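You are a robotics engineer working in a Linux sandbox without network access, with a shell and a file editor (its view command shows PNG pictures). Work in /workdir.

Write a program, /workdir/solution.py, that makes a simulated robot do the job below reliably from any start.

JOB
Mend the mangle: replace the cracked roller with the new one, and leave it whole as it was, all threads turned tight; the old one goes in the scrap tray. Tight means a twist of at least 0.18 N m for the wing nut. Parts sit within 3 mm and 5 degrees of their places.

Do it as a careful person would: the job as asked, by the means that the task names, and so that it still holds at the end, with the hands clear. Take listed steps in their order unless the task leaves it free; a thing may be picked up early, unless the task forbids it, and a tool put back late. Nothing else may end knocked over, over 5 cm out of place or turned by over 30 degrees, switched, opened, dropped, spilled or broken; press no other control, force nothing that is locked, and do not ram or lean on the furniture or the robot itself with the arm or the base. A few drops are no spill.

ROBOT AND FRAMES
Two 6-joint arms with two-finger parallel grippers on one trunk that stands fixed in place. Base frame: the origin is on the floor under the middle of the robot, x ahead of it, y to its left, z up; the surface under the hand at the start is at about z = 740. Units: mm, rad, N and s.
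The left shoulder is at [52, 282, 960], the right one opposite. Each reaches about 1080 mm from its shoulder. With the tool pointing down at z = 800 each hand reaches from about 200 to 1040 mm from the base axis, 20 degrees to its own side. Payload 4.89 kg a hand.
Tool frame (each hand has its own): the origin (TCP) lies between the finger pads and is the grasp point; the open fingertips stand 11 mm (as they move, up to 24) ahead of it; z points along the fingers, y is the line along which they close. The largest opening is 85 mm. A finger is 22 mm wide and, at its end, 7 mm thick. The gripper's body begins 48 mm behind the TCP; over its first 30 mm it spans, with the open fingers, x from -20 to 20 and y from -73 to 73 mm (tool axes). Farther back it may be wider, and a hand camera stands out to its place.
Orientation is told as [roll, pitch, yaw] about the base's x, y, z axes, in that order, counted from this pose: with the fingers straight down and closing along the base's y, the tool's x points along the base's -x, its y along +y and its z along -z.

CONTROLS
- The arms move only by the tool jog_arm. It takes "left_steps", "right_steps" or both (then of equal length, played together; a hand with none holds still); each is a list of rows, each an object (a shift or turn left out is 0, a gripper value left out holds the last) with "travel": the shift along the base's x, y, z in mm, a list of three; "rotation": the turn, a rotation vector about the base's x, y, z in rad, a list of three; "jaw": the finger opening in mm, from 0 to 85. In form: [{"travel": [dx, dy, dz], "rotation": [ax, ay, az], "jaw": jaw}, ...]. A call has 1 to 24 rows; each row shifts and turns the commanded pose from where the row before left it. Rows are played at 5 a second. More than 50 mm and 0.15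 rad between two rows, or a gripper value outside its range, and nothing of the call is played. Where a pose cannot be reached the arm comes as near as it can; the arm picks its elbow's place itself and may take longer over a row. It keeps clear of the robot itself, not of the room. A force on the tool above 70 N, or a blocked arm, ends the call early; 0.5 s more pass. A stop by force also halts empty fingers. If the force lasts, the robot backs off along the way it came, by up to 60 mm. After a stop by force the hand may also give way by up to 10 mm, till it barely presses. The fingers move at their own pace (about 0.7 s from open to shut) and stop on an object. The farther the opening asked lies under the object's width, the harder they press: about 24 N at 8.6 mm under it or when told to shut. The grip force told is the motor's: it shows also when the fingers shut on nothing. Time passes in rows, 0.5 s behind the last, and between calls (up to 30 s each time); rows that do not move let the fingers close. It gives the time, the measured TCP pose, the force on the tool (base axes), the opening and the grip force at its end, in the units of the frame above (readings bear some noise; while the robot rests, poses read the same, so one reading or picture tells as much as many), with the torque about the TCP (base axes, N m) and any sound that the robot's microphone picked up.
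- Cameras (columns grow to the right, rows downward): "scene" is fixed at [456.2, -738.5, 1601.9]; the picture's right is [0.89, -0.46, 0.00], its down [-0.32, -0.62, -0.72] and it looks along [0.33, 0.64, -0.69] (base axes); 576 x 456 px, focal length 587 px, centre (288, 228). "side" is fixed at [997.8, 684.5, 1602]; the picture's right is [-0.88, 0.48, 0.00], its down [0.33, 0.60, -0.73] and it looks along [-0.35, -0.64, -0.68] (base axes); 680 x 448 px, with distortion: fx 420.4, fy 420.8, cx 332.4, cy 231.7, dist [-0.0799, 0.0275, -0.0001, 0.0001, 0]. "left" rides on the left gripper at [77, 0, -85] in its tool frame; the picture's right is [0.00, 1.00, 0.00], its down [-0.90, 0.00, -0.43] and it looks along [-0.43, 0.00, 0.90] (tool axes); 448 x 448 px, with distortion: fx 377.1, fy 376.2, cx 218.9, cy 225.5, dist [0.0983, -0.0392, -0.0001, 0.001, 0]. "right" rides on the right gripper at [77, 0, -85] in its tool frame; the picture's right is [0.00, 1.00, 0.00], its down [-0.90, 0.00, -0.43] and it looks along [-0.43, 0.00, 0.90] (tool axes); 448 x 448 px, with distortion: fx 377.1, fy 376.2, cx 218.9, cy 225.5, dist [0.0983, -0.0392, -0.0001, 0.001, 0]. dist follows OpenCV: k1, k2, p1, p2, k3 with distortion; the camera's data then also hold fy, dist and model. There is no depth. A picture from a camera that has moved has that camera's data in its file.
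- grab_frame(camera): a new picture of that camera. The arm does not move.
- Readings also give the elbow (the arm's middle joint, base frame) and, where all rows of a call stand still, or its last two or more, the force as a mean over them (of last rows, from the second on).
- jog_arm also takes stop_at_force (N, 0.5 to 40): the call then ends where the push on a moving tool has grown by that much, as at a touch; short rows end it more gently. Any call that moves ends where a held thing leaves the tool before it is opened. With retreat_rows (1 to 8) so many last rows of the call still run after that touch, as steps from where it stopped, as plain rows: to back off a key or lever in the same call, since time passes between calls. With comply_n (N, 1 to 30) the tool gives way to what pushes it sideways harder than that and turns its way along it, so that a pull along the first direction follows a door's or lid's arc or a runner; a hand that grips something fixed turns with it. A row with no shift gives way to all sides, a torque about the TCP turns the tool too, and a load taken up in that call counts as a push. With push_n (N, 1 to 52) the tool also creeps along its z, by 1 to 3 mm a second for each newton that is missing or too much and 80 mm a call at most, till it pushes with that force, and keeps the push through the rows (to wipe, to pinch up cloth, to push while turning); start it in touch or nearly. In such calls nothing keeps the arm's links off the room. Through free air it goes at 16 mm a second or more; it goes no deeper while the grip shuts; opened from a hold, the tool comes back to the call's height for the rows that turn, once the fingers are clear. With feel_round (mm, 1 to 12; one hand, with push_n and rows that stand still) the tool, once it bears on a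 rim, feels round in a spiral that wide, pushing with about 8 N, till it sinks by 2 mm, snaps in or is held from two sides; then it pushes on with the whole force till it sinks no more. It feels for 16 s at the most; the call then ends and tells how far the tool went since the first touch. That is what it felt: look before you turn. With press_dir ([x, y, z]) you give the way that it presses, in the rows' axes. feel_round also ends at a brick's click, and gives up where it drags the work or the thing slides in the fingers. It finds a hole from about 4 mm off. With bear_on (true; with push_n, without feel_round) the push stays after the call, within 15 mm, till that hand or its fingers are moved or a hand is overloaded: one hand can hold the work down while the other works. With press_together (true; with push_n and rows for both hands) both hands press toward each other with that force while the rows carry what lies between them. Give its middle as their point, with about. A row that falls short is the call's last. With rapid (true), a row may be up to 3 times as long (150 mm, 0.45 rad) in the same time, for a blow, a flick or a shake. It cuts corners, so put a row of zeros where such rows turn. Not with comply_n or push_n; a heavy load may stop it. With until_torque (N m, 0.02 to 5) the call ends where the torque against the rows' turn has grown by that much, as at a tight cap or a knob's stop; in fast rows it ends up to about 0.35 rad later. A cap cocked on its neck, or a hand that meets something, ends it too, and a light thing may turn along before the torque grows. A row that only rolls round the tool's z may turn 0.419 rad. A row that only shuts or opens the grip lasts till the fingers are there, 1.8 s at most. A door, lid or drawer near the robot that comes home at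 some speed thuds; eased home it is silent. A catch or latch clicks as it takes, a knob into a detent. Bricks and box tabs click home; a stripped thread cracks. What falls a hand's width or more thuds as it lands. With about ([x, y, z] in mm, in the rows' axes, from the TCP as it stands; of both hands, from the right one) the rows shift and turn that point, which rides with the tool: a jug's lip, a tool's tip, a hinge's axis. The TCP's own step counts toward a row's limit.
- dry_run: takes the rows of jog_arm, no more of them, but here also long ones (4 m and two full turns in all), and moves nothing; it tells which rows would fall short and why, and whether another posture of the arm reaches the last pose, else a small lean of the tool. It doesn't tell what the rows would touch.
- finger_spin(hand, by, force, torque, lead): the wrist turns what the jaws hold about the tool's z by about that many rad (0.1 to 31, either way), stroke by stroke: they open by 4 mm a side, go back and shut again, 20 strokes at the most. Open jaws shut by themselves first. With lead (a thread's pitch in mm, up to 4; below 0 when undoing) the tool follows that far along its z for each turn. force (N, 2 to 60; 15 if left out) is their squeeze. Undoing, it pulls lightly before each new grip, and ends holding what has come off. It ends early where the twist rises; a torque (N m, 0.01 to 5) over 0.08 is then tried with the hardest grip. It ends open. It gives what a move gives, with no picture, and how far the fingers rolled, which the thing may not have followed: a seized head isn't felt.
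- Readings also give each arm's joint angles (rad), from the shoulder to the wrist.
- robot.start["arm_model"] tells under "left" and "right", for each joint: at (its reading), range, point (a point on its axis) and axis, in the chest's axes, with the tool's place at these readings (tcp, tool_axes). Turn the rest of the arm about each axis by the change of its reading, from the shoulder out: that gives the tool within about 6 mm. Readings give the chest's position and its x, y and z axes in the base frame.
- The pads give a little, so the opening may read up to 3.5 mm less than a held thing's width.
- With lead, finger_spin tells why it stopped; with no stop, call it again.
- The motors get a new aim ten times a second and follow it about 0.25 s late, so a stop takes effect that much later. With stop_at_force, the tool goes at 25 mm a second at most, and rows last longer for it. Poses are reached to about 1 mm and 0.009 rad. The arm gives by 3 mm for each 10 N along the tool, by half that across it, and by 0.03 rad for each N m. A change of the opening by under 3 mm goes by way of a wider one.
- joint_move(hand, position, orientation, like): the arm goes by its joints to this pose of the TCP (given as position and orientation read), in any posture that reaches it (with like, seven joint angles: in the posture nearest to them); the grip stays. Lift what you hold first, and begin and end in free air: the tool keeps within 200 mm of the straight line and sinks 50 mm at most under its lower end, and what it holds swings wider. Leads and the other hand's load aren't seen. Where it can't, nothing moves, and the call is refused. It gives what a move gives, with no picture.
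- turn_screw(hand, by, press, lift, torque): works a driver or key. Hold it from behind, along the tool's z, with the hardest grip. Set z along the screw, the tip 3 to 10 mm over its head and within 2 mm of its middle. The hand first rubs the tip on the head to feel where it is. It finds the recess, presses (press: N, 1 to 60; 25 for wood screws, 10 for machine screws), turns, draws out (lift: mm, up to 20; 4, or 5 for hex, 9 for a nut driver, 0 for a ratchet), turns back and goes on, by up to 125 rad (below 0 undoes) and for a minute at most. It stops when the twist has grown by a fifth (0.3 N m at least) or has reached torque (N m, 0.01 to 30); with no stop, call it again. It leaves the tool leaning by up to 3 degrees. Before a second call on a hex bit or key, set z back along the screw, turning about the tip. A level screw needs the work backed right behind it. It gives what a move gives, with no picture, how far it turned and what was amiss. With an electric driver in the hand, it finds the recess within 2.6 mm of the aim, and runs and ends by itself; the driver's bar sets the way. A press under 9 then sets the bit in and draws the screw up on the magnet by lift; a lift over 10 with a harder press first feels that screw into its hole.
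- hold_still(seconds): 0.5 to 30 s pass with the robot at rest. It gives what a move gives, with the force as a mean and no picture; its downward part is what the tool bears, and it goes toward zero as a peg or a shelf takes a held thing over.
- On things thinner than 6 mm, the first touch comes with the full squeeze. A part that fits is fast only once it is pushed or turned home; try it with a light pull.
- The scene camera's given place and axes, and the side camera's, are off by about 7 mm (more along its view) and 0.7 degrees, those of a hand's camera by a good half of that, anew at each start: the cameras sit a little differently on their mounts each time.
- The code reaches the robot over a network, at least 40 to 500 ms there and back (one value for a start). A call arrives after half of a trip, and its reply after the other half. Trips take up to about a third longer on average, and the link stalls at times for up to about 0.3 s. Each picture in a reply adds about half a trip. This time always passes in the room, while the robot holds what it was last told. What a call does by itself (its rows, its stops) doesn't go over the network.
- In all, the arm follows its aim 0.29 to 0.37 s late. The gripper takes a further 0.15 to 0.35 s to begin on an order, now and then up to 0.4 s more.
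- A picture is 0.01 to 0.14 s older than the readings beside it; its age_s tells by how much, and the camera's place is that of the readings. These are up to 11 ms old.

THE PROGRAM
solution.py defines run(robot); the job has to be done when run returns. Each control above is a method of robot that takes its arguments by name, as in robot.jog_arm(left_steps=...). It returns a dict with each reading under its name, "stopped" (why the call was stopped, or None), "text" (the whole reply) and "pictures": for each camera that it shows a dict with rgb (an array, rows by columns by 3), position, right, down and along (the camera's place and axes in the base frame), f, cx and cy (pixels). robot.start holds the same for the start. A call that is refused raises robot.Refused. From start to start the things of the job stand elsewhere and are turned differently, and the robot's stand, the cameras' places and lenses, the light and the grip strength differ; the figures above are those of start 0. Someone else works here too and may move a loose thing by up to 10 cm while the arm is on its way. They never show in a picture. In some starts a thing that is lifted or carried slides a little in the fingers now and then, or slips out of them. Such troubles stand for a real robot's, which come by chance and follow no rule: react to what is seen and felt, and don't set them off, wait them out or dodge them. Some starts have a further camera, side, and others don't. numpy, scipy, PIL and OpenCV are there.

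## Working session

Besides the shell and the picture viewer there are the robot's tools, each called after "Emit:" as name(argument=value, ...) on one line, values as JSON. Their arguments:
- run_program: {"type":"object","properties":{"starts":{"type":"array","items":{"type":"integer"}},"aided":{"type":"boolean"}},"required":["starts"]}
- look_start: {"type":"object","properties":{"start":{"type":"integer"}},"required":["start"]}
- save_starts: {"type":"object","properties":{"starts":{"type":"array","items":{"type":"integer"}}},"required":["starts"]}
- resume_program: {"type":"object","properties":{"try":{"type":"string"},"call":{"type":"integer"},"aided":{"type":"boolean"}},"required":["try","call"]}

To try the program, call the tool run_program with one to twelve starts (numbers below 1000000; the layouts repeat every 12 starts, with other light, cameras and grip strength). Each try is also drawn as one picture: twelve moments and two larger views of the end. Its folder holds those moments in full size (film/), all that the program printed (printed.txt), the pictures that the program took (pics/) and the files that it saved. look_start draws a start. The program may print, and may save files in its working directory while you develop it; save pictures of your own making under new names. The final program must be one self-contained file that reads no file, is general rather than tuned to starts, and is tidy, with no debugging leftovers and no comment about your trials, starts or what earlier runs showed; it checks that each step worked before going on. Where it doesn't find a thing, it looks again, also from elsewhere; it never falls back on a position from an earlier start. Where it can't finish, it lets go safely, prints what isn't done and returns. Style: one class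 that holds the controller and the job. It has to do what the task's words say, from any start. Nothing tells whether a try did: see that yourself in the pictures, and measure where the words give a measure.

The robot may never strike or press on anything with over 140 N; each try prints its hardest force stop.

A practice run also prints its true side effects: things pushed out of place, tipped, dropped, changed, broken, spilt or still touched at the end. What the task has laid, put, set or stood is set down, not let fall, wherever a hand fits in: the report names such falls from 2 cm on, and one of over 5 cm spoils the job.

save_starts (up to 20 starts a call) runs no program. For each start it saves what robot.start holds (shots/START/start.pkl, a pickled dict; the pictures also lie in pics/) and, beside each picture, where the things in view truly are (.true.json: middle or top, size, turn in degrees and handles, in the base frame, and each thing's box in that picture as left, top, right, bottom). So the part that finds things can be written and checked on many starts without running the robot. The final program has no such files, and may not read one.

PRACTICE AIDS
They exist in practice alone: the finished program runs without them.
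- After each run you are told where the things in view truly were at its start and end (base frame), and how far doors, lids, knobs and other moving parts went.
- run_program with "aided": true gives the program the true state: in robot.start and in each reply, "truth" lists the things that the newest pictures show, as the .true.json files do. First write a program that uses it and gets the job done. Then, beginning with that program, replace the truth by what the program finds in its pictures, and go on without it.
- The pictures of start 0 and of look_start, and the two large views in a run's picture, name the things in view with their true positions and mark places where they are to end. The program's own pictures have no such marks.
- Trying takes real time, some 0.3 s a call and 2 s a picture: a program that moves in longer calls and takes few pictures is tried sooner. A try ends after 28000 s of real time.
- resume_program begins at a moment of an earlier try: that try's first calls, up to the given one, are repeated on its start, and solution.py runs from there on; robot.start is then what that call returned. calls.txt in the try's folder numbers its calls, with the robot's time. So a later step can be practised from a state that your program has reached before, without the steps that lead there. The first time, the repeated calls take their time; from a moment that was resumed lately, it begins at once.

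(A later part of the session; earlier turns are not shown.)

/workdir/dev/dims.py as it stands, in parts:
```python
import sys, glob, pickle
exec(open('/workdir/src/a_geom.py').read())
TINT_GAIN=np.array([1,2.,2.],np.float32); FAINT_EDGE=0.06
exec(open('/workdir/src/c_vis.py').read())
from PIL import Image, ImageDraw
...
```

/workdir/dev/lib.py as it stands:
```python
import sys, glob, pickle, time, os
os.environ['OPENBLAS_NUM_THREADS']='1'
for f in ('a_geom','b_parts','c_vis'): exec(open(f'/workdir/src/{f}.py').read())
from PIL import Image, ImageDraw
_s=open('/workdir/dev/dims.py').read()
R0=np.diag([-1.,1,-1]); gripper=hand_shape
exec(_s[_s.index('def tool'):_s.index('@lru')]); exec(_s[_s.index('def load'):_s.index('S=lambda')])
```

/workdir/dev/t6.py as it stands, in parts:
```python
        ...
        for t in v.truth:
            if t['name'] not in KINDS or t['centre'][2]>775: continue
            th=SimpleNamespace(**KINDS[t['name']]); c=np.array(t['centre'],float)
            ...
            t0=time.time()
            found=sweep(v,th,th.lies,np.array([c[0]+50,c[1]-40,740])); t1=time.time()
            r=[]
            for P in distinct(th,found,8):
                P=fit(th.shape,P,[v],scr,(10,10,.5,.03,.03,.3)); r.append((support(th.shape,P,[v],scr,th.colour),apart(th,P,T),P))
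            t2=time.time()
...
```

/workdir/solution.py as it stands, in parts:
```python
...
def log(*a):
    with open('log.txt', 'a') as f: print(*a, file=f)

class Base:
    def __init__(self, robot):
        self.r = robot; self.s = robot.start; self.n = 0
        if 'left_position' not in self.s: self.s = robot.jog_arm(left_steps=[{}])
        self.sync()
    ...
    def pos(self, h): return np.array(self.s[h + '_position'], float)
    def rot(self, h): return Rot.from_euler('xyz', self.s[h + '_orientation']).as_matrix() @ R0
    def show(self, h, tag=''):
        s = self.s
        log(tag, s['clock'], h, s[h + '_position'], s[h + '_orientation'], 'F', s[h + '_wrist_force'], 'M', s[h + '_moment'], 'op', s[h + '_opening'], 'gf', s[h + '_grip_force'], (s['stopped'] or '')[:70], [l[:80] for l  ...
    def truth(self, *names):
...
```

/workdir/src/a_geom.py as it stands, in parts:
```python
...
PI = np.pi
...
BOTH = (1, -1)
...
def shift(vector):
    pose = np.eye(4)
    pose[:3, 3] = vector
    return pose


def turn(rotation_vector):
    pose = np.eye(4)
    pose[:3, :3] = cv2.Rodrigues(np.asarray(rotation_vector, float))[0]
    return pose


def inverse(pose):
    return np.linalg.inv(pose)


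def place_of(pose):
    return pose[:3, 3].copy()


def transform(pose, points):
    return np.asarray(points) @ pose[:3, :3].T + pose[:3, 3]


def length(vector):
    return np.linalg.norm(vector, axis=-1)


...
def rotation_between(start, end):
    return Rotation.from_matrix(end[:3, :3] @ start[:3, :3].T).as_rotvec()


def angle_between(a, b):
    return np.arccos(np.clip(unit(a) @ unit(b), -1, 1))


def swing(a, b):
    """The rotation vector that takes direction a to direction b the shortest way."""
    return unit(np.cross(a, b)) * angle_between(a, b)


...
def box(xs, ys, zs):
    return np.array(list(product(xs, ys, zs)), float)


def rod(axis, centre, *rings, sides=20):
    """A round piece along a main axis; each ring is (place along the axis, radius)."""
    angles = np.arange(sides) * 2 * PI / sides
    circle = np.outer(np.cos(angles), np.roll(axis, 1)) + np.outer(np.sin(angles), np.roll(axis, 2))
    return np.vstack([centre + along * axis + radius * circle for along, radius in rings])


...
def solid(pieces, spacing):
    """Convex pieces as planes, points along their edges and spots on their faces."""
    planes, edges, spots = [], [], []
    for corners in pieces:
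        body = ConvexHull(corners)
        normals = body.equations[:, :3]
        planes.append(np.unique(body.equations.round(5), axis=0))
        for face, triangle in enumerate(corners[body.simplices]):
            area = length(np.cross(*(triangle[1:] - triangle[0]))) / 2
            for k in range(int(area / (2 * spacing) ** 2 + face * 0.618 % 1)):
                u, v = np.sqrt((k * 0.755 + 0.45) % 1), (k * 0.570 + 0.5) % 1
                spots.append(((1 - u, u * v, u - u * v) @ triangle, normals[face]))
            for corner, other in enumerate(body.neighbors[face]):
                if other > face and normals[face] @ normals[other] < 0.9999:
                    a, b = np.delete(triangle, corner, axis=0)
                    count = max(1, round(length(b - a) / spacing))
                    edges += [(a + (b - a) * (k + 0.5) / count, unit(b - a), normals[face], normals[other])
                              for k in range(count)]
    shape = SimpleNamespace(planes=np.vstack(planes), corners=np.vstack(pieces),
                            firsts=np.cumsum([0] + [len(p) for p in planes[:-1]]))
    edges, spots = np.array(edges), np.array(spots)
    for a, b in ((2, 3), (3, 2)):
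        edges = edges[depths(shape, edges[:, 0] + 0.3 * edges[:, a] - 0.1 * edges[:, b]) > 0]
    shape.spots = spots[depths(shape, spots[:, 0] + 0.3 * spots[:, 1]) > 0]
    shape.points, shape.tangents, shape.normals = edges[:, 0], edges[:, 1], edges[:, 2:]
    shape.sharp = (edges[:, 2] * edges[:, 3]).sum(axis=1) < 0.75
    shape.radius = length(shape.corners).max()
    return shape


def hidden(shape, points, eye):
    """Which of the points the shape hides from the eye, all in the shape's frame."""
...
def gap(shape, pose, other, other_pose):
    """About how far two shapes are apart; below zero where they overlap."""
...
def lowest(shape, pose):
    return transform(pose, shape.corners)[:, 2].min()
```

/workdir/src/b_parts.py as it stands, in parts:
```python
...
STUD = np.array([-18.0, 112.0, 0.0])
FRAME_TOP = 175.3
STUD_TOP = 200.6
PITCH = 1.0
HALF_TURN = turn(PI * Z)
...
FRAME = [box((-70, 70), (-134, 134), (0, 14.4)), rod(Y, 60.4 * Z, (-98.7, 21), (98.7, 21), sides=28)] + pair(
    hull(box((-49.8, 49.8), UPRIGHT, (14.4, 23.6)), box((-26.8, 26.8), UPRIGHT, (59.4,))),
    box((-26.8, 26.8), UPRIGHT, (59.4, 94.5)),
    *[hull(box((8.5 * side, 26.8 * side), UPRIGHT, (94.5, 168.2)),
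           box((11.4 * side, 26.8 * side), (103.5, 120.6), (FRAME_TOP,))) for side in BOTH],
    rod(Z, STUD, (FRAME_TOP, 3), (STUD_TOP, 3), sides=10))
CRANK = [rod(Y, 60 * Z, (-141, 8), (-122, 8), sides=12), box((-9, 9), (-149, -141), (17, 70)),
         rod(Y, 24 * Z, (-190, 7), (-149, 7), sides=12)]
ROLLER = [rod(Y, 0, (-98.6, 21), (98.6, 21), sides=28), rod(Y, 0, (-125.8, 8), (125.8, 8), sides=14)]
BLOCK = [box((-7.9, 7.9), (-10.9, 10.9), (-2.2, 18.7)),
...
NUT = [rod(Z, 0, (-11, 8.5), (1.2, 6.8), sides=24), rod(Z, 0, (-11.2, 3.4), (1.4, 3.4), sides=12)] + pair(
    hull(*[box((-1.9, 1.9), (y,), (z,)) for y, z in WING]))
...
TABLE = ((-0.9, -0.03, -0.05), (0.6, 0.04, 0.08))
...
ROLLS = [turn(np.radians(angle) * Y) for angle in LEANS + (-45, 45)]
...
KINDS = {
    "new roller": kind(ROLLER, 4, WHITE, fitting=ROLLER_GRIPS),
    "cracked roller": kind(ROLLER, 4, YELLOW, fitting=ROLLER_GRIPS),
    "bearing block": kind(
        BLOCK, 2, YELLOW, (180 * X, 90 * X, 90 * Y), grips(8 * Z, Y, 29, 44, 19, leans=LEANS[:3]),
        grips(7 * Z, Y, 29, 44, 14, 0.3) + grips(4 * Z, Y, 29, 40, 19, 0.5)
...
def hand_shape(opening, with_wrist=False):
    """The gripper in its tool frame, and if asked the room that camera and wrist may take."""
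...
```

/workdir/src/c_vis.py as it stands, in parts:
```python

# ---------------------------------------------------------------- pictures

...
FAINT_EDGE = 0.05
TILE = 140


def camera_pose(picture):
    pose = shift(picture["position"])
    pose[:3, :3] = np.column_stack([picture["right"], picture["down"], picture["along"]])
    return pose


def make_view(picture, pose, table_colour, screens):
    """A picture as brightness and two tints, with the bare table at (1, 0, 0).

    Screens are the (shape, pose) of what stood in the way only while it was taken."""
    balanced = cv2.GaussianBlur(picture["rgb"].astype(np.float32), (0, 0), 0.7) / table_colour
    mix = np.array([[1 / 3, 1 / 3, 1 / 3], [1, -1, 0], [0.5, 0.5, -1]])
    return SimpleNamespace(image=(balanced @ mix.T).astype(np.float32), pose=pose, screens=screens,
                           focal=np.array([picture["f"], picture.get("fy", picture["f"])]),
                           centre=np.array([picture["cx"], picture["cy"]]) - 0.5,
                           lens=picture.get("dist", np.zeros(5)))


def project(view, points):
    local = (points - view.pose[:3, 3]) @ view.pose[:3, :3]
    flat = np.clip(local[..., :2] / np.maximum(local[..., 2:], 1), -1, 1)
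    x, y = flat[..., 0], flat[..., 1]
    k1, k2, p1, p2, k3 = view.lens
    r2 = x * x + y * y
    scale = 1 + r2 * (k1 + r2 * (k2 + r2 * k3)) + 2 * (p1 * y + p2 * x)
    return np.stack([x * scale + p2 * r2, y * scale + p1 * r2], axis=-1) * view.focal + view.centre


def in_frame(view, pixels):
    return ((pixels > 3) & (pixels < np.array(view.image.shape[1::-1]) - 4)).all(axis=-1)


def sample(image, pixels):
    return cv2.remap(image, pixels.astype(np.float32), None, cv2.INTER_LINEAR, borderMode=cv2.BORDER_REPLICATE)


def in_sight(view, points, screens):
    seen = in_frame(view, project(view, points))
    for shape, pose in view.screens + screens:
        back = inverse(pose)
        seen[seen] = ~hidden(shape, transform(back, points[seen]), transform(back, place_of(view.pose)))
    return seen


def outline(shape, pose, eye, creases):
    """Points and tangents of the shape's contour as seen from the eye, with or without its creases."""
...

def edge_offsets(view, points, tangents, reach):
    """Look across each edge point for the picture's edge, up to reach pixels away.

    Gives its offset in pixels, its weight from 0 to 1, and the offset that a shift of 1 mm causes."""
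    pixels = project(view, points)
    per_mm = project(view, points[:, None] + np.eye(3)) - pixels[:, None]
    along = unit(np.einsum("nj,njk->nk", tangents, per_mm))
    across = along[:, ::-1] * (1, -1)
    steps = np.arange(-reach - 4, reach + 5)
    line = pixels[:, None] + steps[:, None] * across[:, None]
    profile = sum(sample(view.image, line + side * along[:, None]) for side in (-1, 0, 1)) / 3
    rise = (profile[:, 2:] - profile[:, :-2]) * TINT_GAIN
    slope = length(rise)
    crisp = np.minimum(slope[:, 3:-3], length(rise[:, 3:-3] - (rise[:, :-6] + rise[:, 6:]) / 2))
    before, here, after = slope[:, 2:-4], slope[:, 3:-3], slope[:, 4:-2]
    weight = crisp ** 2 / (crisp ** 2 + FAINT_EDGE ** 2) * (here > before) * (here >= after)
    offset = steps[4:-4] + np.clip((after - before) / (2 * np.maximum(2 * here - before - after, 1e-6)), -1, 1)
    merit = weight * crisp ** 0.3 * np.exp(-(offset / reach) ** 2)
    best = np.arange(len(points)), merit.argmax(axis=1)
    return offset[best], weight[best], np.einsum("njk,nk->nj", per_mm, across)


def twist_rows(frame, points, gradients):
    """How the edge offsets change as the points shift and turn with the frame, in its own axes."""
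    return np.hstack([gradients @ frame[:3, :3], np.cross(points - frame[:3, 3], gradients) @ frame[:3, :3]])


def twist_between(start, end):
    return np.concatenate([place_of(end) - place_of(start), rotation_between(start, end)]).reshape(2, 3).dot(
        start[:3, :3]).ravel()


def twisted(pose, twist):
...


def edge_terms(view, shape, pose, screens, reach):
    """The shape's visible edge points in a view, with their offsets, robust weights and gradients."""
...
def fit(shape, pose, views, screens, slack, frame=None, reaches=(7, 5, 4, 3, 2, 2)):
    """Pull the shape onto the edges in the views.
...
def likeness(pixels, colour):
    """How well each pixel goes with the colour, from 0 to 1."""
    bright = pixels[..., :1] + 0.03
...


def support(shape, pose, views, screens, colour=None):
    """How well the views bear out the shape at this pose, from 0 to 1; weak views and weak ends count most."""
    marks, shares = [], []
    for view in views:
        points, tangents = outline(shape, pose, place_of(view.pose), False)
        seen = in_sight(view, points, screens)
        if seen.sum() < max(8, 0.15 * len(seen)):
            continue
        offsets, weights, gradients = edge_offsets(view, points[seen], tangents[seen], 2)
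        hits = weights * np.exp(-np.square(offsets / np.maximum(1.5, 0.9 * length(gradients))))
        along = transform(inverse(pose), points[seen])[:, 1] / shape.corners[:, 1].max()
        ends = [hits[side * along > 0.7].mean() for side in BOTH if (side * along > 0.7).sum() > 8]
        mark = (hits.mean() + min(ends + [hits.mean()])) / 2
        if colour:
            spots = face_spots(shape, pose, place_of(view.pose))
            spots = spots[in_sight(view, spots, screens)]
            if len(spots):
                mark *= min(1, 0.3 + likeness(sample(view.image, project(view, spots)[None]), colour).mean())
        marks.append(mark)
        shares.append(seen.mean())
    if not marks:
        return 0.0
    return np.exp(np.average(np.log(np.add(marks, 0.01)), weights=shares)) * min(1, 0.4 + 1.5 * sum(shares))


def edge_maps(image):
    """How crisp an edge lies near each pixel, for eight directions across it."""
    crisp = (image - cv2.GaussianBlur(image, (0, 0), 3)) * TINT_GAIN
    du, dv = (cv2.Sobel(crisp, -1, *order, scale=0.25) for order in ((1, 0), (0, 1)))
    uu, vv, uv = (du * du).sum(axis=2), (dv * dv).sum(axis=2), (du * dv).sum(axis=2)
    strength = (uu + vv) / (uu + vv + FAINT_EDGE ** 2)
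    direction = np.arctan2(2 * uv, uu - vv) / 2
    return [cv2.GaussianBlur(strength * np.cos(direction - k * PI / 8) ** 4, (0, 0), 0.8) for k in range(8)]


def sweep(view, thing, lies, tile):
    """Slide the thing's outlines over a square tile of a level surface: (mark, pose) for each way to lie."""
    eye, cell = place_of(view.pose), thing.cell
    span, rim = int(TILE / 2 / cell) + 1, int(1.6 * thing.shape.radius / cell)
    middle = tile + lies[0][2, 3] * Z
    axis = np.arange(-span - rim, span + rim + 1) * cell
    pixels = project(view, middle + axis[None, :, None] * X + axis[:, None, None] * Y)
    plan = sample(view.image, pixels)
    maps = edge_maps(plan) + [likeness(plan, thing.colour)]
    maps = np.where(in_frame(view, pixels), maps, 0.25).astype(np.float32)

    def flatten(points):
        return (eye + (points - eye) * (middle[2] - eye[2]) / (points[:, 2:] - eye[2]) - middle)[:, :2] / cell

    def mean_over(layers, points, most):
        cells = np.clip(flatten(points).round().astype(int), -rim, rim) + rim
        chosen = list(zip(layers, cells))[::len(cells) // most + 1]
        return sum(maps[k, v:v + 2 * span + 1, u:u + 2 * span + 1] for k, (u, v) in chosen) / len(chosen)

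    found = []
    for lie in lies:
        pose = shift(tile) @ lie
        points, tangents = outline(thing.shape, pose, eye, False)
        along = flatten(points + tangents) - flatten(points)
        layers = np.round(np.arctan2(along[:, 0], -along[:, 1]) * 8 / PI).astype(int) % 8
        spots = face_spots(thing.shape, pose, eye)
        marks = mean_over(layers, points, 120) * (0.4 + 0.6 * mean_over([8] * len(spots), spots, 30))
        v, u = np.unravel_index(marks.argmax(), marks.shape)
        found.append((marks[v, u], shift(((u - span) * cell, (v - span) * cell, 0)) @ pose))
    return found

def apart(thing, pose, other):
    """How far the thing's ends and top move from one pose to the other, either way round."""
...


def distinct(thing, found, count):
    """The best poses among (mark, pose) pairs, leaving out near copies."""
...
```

View /workdir/tmp/a.png

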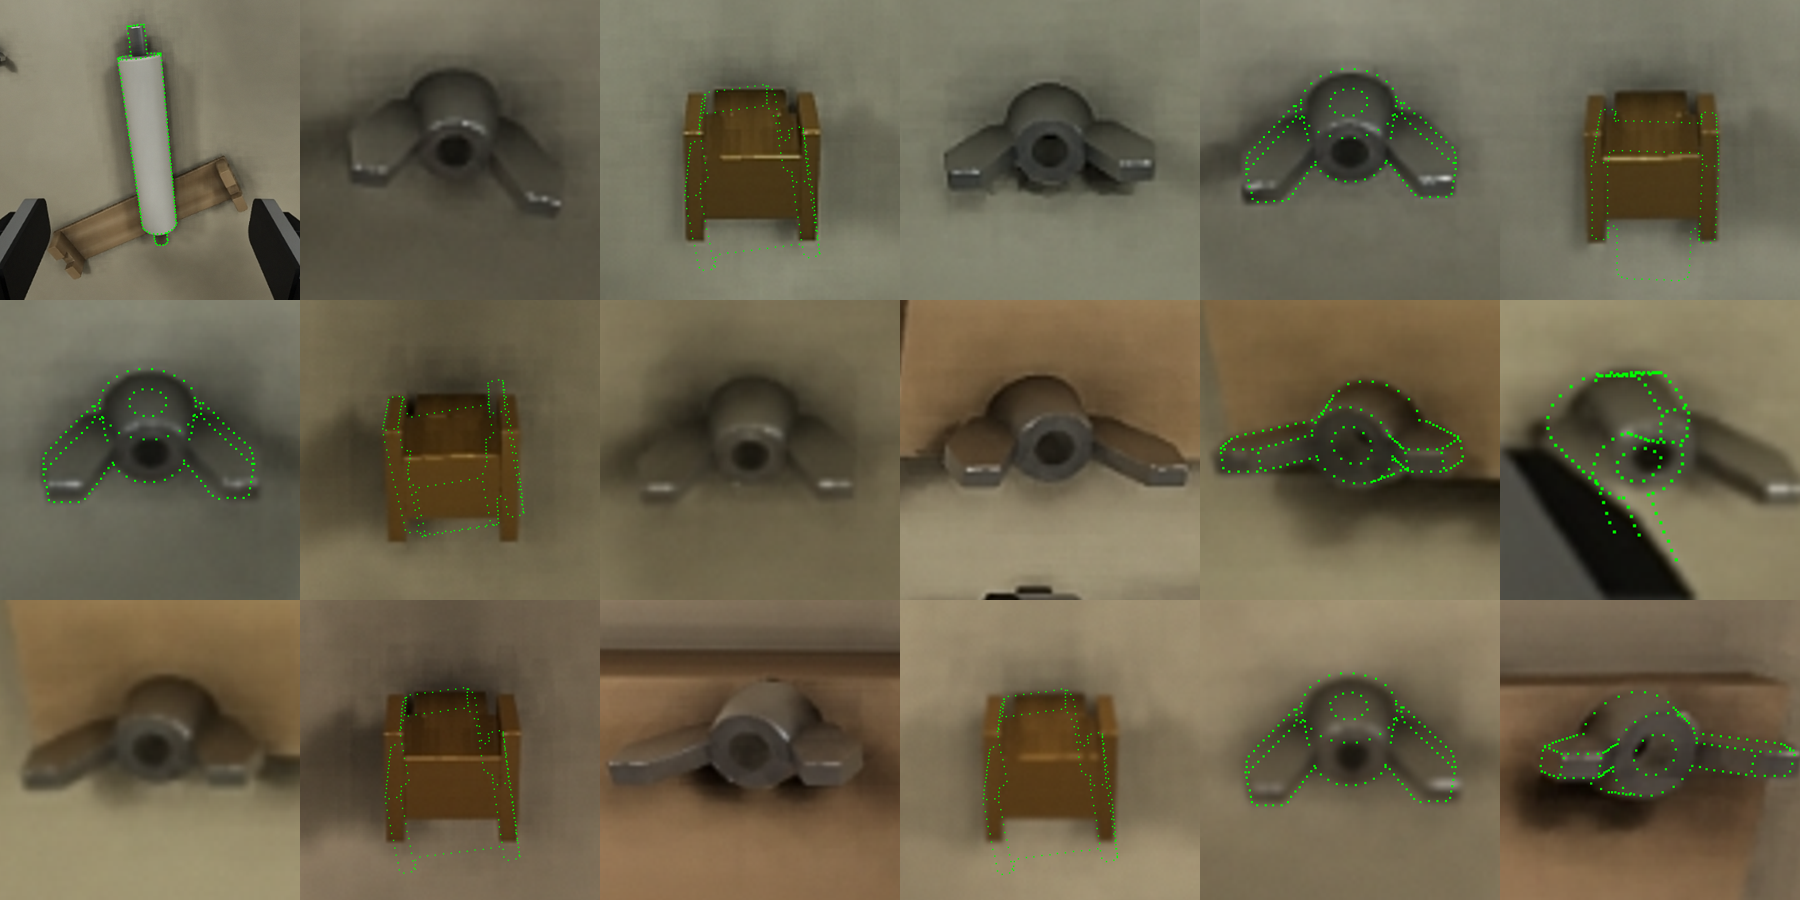

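```bash
cd /workdir; python - <<'E'
p='/workdir/src/c_vis.py'; s=open(p).read()
s=s.replace('''    weight = crisp ** 2 / (crisp ** 2 + FAINT_EDGE ** 2) * (here > before) * (here >= after)''','''    weight = edge_weight(crisp ** 2, profile[:, 4:-4, 0]) * (here > before) * (here >= after)''')
s=s.replace('''def edge_offsets(''','''def edge_weight(square_step, brightness):
    return square_step / (square_step + FAINT_EDGE ** 2 * (0.15 + brightness))


def edge_offsets(''')
s=s.replace("strength = (uu + vv) / (uu + vv + FAINT_EDGE ** 2)","strength = edge_weight(uu + vv, image[..., 0])")
s=s.replace("def sweep(view, thing, lies, tile):","def sweep(view, thing, lies, tile, size):").replace("int(TILE / 2 / cell)","int(size / 2 / cell)")
s=s.replace('''    maps = np.where(in_frame(view, pixels), maps, 0.25)''','''    maps = np.where(in_frame(view, pixels) & (sample(view.masked, pixels) == 0), maps, 0.15)''')
s=s.replace('''    return SimpleNamespace(image=(balanced @ mix.T).astype(np.float32), pose=pose, screens=screens,
                           focal=np.array([picture["f"], picture.get("fy", picture["f"])]),
                           centre=np.array([picture["cx"], picture["cy"]]) - 0.5,
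                           lens=picture.get("dist", np.zeros(5)))
''','''    view = SimpleNamespace(image=(balanced @ mix.T).astype(np.float32), pose=pose,
                           masked=np.zeros(balanced.shape[:2], np.uint8),
                           focal=np.array([picture["f"], picture.get("fy", picture["f"])]),
                           centre=np.array([picture["cx"], picture["cy"]]) - 0.5,
                           lens=picture.get("dist", np.zeros(5)))
    for shape, tool in hands:
        for piece in shape.pieces:
            corners = transform(tool, piece)
            if transform(inverse(pose), corners)[:, 2].min() > 5:
                cv2.fillConvexPoly(view.masked, cv2.convexHull(project(view, corners).astype(np.int32)), 255)
    view.masked = cv2.dilate(view.masked, np.ones((7, 7)))
    view.masked[:4] = view.masked[-4:] = view.masked[:, :4] = view.masked[:, -4:] = 255
    return view
''')
s=s.replace("def make_view(picture, pose, table_colour, screens):","def make_view(picture, pose, table_colour, hands):").replace('''(1, 0, 0).

    Screens are the (shape, pose) of what stood in the way only while it was taken."""''','''(1, 0, 0) and the hands masked."""''')
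s=s.replace('''def in_frame(view, pixels):
    return ((pixels > 3) & (pixels < np.array(view.image.shape[1::-1]) - 4)).all(axis=-1)


''','')
s=s.replace("in_frame(view, pixels) & (sample(view.masked, pixels) == 0)","sample(view.masked, pixels) == 0")
s=s.replace('''    seen = in_frame(view, project(view, points))
    for shape, pose in view.screens + screens:''','''    """Which points the view shows; screens are the (shape, pose) of what may stand in the way."""
    u, v = np.clip(project(view, points).round().astype(int), 0, np.array(view.masked.shape[::-1]) - 1).T
    seen = view.masked[v, u] == 0
    for shape, pose in screens:''')
s=s.replace("np.maximum(local[..., 2:], 1), -1, 1)","np.maximum(local[..., 2:], 1), -9, 9)").replace("r2 = x * x + y * y","r2 = np.minimum(x * x + y * y, 1)")
s=s.replace("outline(shape, pose, place_of(view.pose), False)","outline(shape, pose, place_of(view.pose), shape.radius < 50)").replace("outline(thing.shape, pose, eye, False)","outline(thing.shape, pose, eye, thing.shape.radius < 50)")
open(p,'w').write(s)
p='/workdir/src/a_geom.py'; s=open(p).read()
s=s.replace("SimpleNamespace(planes=np.vstack(planes),","SimpleNamespace(pieces=pieces, planes=np.vstack(planes),")
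open(p,'w').write(s)
p='/workdir/dev/t6.py'; s=open(p).read()
s=s.replace("found=sweep(v,th,th.lies,np.array([c[0]+50,c[1]-40,740])); t1=time.time()","""found=sweep(v,th,th.lies,np.array([c[0]+35,c[1]-30,740]),100)
            places=[]
            for _,P in sorted(found,key=lambda x:-x[0]):
                q=np.array([*P[:2,3],740])
                if len(places)<3 and all(length(q-x)>15 for x in places): places.append(q)
            found=[x for q in places for x in sweep(v,th,th.lies,q,24)]; t1=time.time()""")
s=s.replace("apart(th,P,T),P))","apart(th,P,T) if t['tilt']<10 or 'roller' in t['name'] else length(P[:2,3]-c[:2])+abs(np.degrees(np.arccos(P[2,2]))-t['tilt'])/10,P))")
s=s.replace("t['centre'][2]>775","t['centre'][2]>(775 if 'roller' in t['name'] else 761)").replace("(10,10,.5,.03,.03,.3)","(10,10,3,.1,.1,.3)")
open(p,'w').write(s)
E
python dev/t6.py 0 4 5 7 8 9 11 12 16 17 19 20
```

```text
runs/014_start0/snap25find.pkl new roller 2 [0.76 8.46]
runs/014_start4/snap24find.pkl new roller 0 [0.69 4.37]
runs/014_start5/snap09cal.pkl scrap tray 0 [0.77 8.97]
runs/014_start5/snap26find.pkl new roller 0 [0.73 5.2 ]
runs/014_start5/snap31find.pkl wing nut 0 [0.53 1.24]
runs/014_start8/snap26find.pkl new roller 0 [0.75 8.16]
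runs/014_start9/snap25find.pkl new roller 2 [0.71 5.43]
runs/014_start12/snap26find.pkl new roller 2 [0.73 6.61]
runs/014_start12/snap43find.pkl wing nut 97 [ 0.34 15.07]
runs/014_start16/snap26find.pkl new roller 0 [0.68 4.36]
runs/014_start17/snap29find.pkl new roller 0 [0.69 4.56]
runs/014_start19/snap24find.pkl new roller 48 [0.74 6.44]
runs/014_start20/snap33find.pkl new roller 0 [0.75 7.72]
runs/014_start20/snap35find.pkl new roller 5 [0.73 6.98]
new roller 13 score,err,wrong,rank,t,t: [[0.68, 0.73, 0.8], [1.95, 5.43, 8.46], [0.22, 0.33, 0.76], [0.0, 0.0, 0.0], [0.4, 0.42, 0.73], [0.12, 0.18, 0.42]]
bearing block 22 score,err,wrong,rank,t,t: [[0.71, 0.92, 0.95], [0.25, 1.18, 3.91], [0.4, 0.59, 0.64], [0.0, 0.0, 3.0], [0.34, 0.4, 0.67], [0.1, 0.14, 0.31]]
leaf spring 11 score,err,wrong,rank,t,t: [[0.75, 0.89, 0.91], [0.99, 2.49, 3.26], [0.3, 0.6, 0.67], [0.0, 0.0, 0.0], [0.91, 1.23, 1.91], [0.16, 0.22, 0.43]]
top bar 20 score,err,wrong,rank,t,t: [[0.82, 0.94, 0.97], [0.41, 1.01, 3.31], [0.73, 0.85, 0.87], [0.0, 0.0, 1.0], [0.93, 1.25, 2.69], [0.14, 0.18, 0.45]]
wing nut 44 score,err,wrong,rank,t,t: [[0.34, 0.7, 0.81], [0.28, 1.63, 15.07], [0.2, 0.44, 0.5], [0.0, 0.0, 4.0], [0.25, 0.44, 0.89], [0.1, 0.15, 0.38]]
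scrap tray 1 score,err,wrong,rank,t,t: [[0.77, 0.77, 0.77], [8.97, 8.97, 8.97], [0.77, 0.77, 0.77], [0.0, 0.0, 0.0], [0.47, 0.47, 0.47], [0.29, 0.29, 0.29]]
```

View /workdir/tmp/a.png

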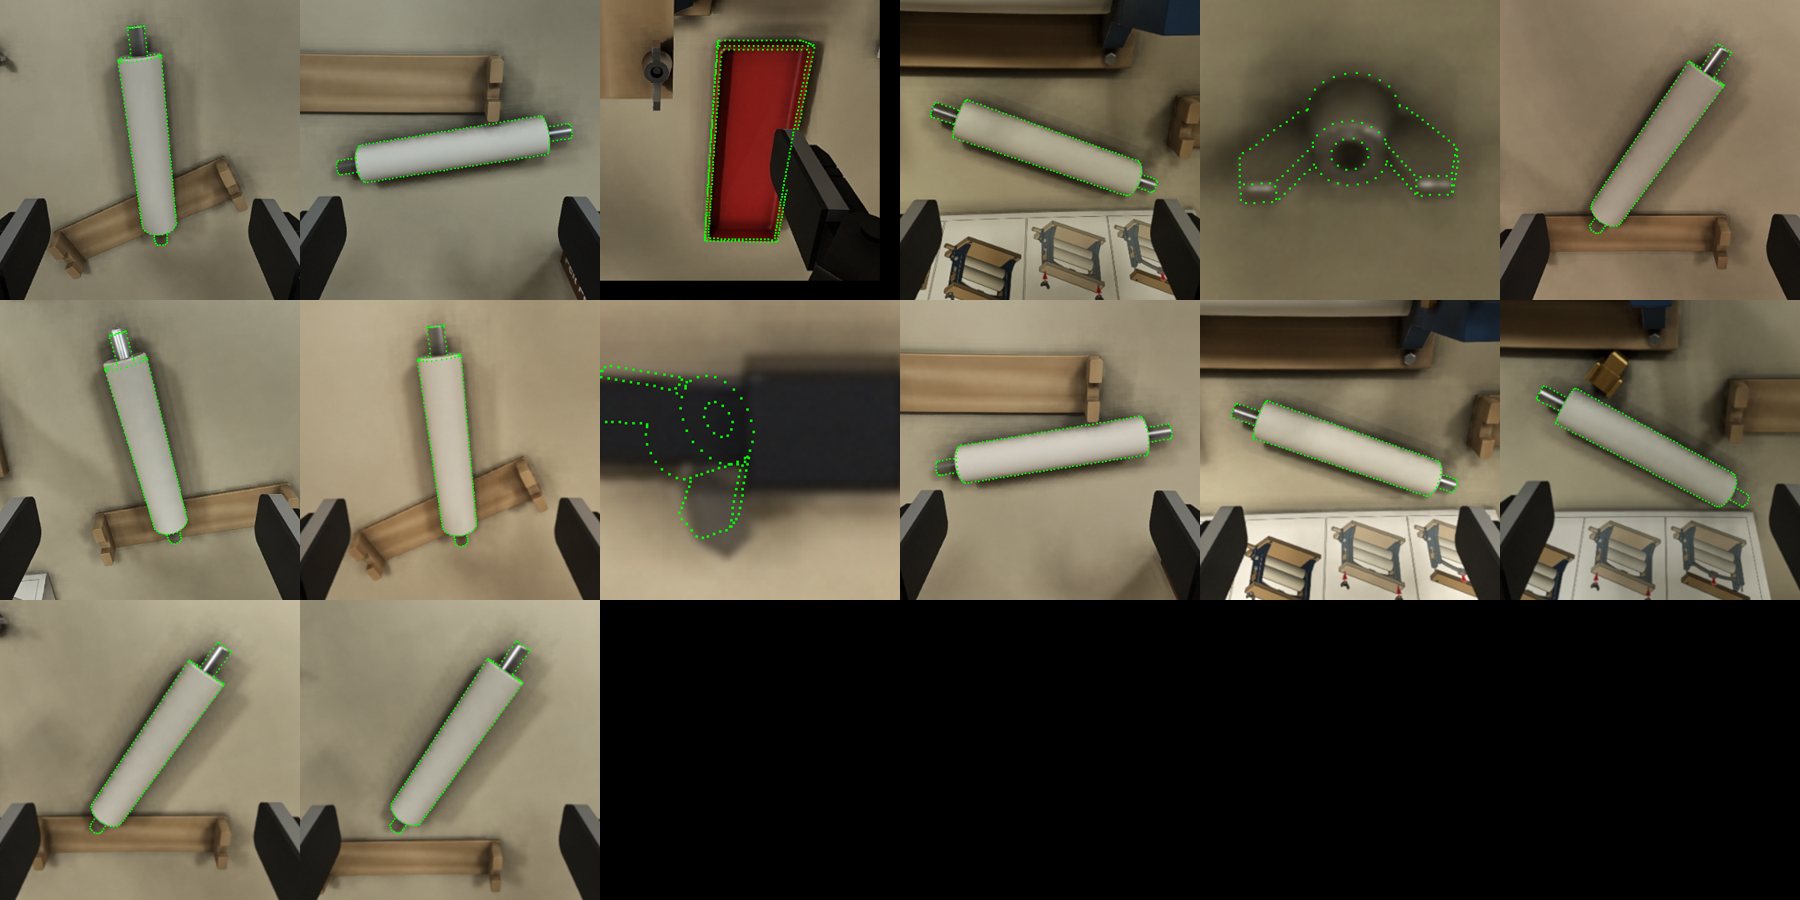

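```bash
cd /workdir; python - <<'E'
p='/workdir/src/b_parts.py'; s=open(p).read()
s=s.replace('''ROLLER = [rod(Y, 0, (-98.6, 21), (98.6, 21), sides=28), rod(Y, 0, (-125.8, 8), (125.8, 8), sides=14)]''','''ROLLER = [rod(Y, 0, (-99.6, 19), (-97.8, 21), (97.8, 21), (99.6, 19), sides=24),
          rod(Y, 0, (-125.6, 8), (125.6, 8), sides=12)]''')
open(p,'w').write(s)
p='/workdir/src/c_vis.py'; s=open(p).read()
s=s.replace("TILE = 140\n","")
s=s.replace("def sweep(view, thing, lies, tile, size):","def sweep(view, thing, tile, size):").replace("lies[0][2, 3]","thing.lies[0][2, 3]").replace("for lie in lies:","for lie in thing.lies:")
s+='''
def search(view, thing, areas):
    """Rough poses of the thing in a view, lying in one of the level areas (middle, half width)."""
    size = 50 * thing.cell + 40
    found = []
    for middle, half in areas:
        count = int(np.ceil(2 * half / size))
        for u, v in product((np.arange(count) - (count - 1) / 2) * size, repeat=2):
            tile = middle + u * X + v * Y
            if in_sight(view, tile + box((-1, 0, 1), (-1, 0, 1), (0,)) * size / 3, []).any():
                found += [(mark, np.append(pose[:2, 3], tile[2])) for mark, pose in sweep(view, thing, tile, size)]
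    places = []
    for _, place in sorted(found, key=lambda item: -item[0]):
        if len(places) < 5 and all(length(place - other) > thing.shape.radius / 2 for other in places):
            places.append(place)
    return [pose for rank, place in enumerate(places)
            for pose in distinct(thing, sweep(view, thing, place, 16 * thing.cell), 6 - rank)]

'''
open(p,'w').write(s)
E
cat > src/d_job.py <<'E'

# ---------------------------------------------------------------- the robot and the job

HANDS = ("left", "right")
OTHER = {"left": "right", "right": "left"}
SIDE = {"left": 1, "right": -1}
DOWN = turn(PI * Y)
HIGH = 300           # a hand this far above the table is clear of all that stands on it
RUN_IN = 55          # the last stretch to a grip is gone slowly, along the fingers
TIGHT = 0.30         # twist for the wing nuts, safely above the 0.18 N m asked for
SEEN = 0.5           # least support for a thing to count as seen
CELL = 10            # of the table's map
GRID = np.stack(np.meshgrid(np.arange(100, 1300, CELL), np.arange(-900, 900, CELL), indexing="ij"), axis=-1)
LYING = (10, 10, 0.5, 0.02, 0.02, 0.3)
LOOSE = (10, 10, 10, 0.2, 0.2, 0.3)


class Setback(Exception):
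    """A step went wrong and is to be tried afresh."""


def wrap(angle, period=2 * PI):
    return (angle + period / 2) % period - period / 2


def raised(pose, height):
    return shift(height * Z) @ pose


def backed(tool, distance):
    return tool @ shift(-distance * Z)


def rows_along(poses):
    return [{"travel": (place_of(b) - place_of(a)).tolist(), "rotation": rotation_between(a, b).tolist()}
            for a, b in zip(poses, poses[1:])]


def new_thing(name, seat=None, parking=None):
    """Seat and parking are in the mangle's frame. While a hand holds the thing, in_hand is its pose there."""
    return SimpleNamespace(name=name, seat=seat, parking=parking, pose=None, views=[], hand=None, in_hand=None,
                           grip=None, misses=[], tight=False, **KINDS[name])


class MangleMender:
    """Drives the two arms and does the job."""

    def __init__(self, robot):
        self.robot = robot
        self.state = robot.start
        self.bases = {hand: self.state["chest position"]
                      + np.dot(self.state["arm_model"][hand]["point"][0], self.state["chest axes"]) for hand in HANDS}
        self.mounts = {hand: inverse(self.tool(hand)) @ camera_pose(self.state["pictures"][hand]) for hand in HANDS}
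        self.given_mounts = dict(self.mounts)
        self.table = 740.0
        self.table_colours = {}
        self.bare = np.zeros(GRID.shape[:2], bool)
        self.headroom = np.zeros(GRID.shape[:2])
        self.mangle = None
        self.fixtures = []
        self.tray = new_thing("scrap tray")
        self.old = new_thing("cracked roller", 103 * Z)
        self.new = new_thing("new roller", 103 * Z, (-170, 0))
        self.blocks = [new_thing("bearing block", side * 112 * Y + 130 * Z, (-170, side * 250)) for side in BOTH]
        self.spring = new_thing("leaf spring", 162 * Z, (-170, 0))
        self.bar = new_thing("top bar", 183.3 * Z, (-290, 0))
        self.nuts = [new_thing("wing nut", side * STUD + 202.3 * Z, (-170, side * 380)) for side in BOTH]
        self.things = [self.tray, self.old, self.new, *self.blocks, self.spring, self.bar, *self.nuts]

    # ------------------------------------------------------------ readings and what is known

    def tool(self, hand):
        pose = shift(self.state[hand + "_position"])
        pose[:3, :3] = Rotation.from_euler("xyz", self.state[hand + "_orientation"]).as_matrix()
        return pose @ DOWN

    def opening(self, hand):
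        return self.state[hand + "_opening"]

    def load(self, hand):
        return next((thing for thing in self.things if thing.hand == hand), None)

    def seat(self, thing):
        return self.mangle @ shift(thing.seat)

    def others(self, thing):
        """Shape and pose of all that is known, but for the thing."""
        return self.fixtures + [(other.shape, other.pose) for other in self.things
                                if other is not thing and other.pose is not None]

    def on_table(self, point):
        return np.append(point[:2], self.table)

    def bearing(self, hand, point):
        return np.arctan2(*(point - self.bases[hand])[1::-1])

    def nearer_hand(self, point):
        return min(HANDS, key=lambda hand: length(point - self.bases[hand]))

    def yaw_and_tilt(self, hand, pose):
        """The tool's turn as a yaw within the wrist's range, followed by a tilt."""
        tilt = swing(-Z, pose[:3, 2])
        ahead = -(turn(-tilt) @ pose)[:2, 0]
        middle = self.bearing(hand, place_of(pose))
        return middle + wrap(np.arctan2(ahead[1], ahead[0]) - middle), tilt

    def strain(self, hand, pose):
        """How awkward a tool pose is for an arm; infinite where it is out of the question."""
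        wrist = place_of(pose) - 242 * pose[:3, 2] - self.bases[hand]
        if pose[2, 2] > -0.49 or length(wrist) > 935 or length(wrist[:2]) < 250 or wrist[0] < 150:
            return np.inf
        yaw, tilt = self.yaw_and_tilt(hand, pose)
        roll = abs(yaw - self.bearing(hand, place_of(pose)))
        if roll > 2.55:
            return np.inf
        return 2 * tilt @ tilt + 0.05 * roll + length(wrist) / 2000 + max(0, length(wrist) - 890) / 100

    def clearance(self, shape, pose, thing=None):
        return min([gap(shape, pose, *other) for other in self.others(thing)] + [lowest(shape, pose) - self.table])

    def is_free(self, hand, pose, opening, margin=12):
        """Whether the hand with its load is clear of the table and of all that is known."""
        thing = self.load(hand)
        return (self.clearance(hand_shape(round(opening), True), pose, thing) > margin
                and (thing is None or self.clearance(thing.shape, pose @ thing.in_hand, thing) > margin))

    def is_charted(self, pose):
        """Whether nothing unknown can stand in the way of a hand at this pose."""
        cell = np.clip((pose[:2, 3] - GRID[0, 0]) // CELL, 0, np.array(self.bare.shape) - 1).astype(int)
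        return pose[2, 3] > self.table + HIGH - 1 or self.headroom[tuple(cell)] > 70

    # ------------------------------------------------------------ moving

    def path(self, hand, stops, step=45):
        """Tool poses, one for each row, along straight lines through the stops."""
        poses = [stops[0]]
        for start, end in zip(stops, stops[1:]):
            (yaw, tilt), (end_yaw, end_tilt) = self.yaw_and_tilt(hand, start), self.yaw_and_tilt(hand, end)
            travel = place_of(end) - place_of(start)
            count = int(np.ceil(max(length(travel) / step, (abs(end_yaw - yaw) + length(end_tilt - tilt)) / 0.145)
                                - 1e-4))
            poses += [shift(place_of(start) + t * travel) @ turn(tilt + t * (end_tilt - tilt))
                      @ turn((yaw + t * (end_yaw - yaw)) * Z) @ DOWN for t in np.linspace(0, 1, count + 1)[1:]]
        return poses

    def can_reach(self, hand, stops):
        poses = [self.tool(hand)]
        for stop in stops:
            poses += self.path(hand, [poses[-1], stop])[:0:-8][::-1]
        try:
            reply = self.robot.dry_run(**{hand + "_steps": rows_along(poses) or [{}]})
        except self.robot.Refused:
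            return False
        return "every row is in reach" in reply["text"]

    def play(self, hand, rows, **options):
        """Play the rows; False if they were cut short. Keeps track of the hand's load."""
        for first in range(0, len(rows), 24):
            self.state = self.robot.jog_arm(**{hand + "_steps": rows[first:first + 24]}, **options)
            for thing in self.things:
                if thing.hand:
                    self.follow_load(thing)
            if self.state["stopped"]:
                return False
        return True

    def follow_load(self, thing):
        thing.pose = self.tool(thing.hand) @ thing.in_hand
        if "left the tool" in (self.state["stopped"] or "") or abs(self.opening(thing.hand) - thing.grip.width) > 5:
            self.state = self.robot.hold_still(seconds=1.5)
            if self.opening(thing.hand) < 2:
                thing.hand = None
            raise Setback(f"the {thing.name} slipped")

    def move(self, hand, *stops, step=45, jaw=None, guard=None):
        """Go through the stops. With a guard, stop at a touch of that force and give False."""
        rows = rows_along(self.path(hand, [self.tool(hand), *stops], 5 if guard else step)) or [{}]
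        if jaw is not None:
            rows[0]["jaw"] = jaw
        if guard:
            return self.play(hand, rows, stop_at_force=guard)
        if not self.play(hand, rows + [{}]) or length(place_of(self.tool(hand)) - place_of(stops[-1])) > 10:
            raise Setback(f"the {hand} arm was held up")
        return True

    def settle(self, hand, pose):
        """Go to a pose nearby as exactly as the arm can."""
        for _ in range(3):
            tool = self.tool(hand)
            if length(place_of(tool) - place_of(pose)) < 0.6 and length(rotation_between(tool, pose)) < 0.007:
                return
            self.move(hand, pose, step=20)

    def route(self, hand, start, end, opening):
        """Stops that lead up, across and down, no higher than need be."""
        height = min(start[2, 3], end[2, 3])
        while True:
            stops = [raised(pose, max(0, height - pose[2, 3])) for pose in (start, end)]
            short = length(start[:2, 3] - end[:2, 3]) < 30
            if height > self.table + HIGH + 30 or all((short or self.is_charted(pose))
                                                      and self.is_free(hand, pose, opening)
                                                      for pose in self.path(hand, stops, 20)):
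                return stops + [end]
            height += 12

    def travel(self, hand, pose, jaw=None):
        up, over, end = self.route(hand, self.tool(hand), pose, max(jaw or 0, self.opening(hand)))
        if self.load(hand):
            self.move(hand, up, over, end, step=28)
            return
        if up[2, 3] > self.tool(hand)[2, 3] + 1:
            self.move(hand, up)
        self.move(hand, over, end, jaw=jaw)

    def withdraw(self, hand):
        """Take an empty hand out of the other one's way."""
        home = shift(self.on_table(self.bases[hand] + 360 * X) + (HIGH + 80) * Z) @ DOWN
        if length(place_of(self.tool(hand)) - place_of(home)) > 20:
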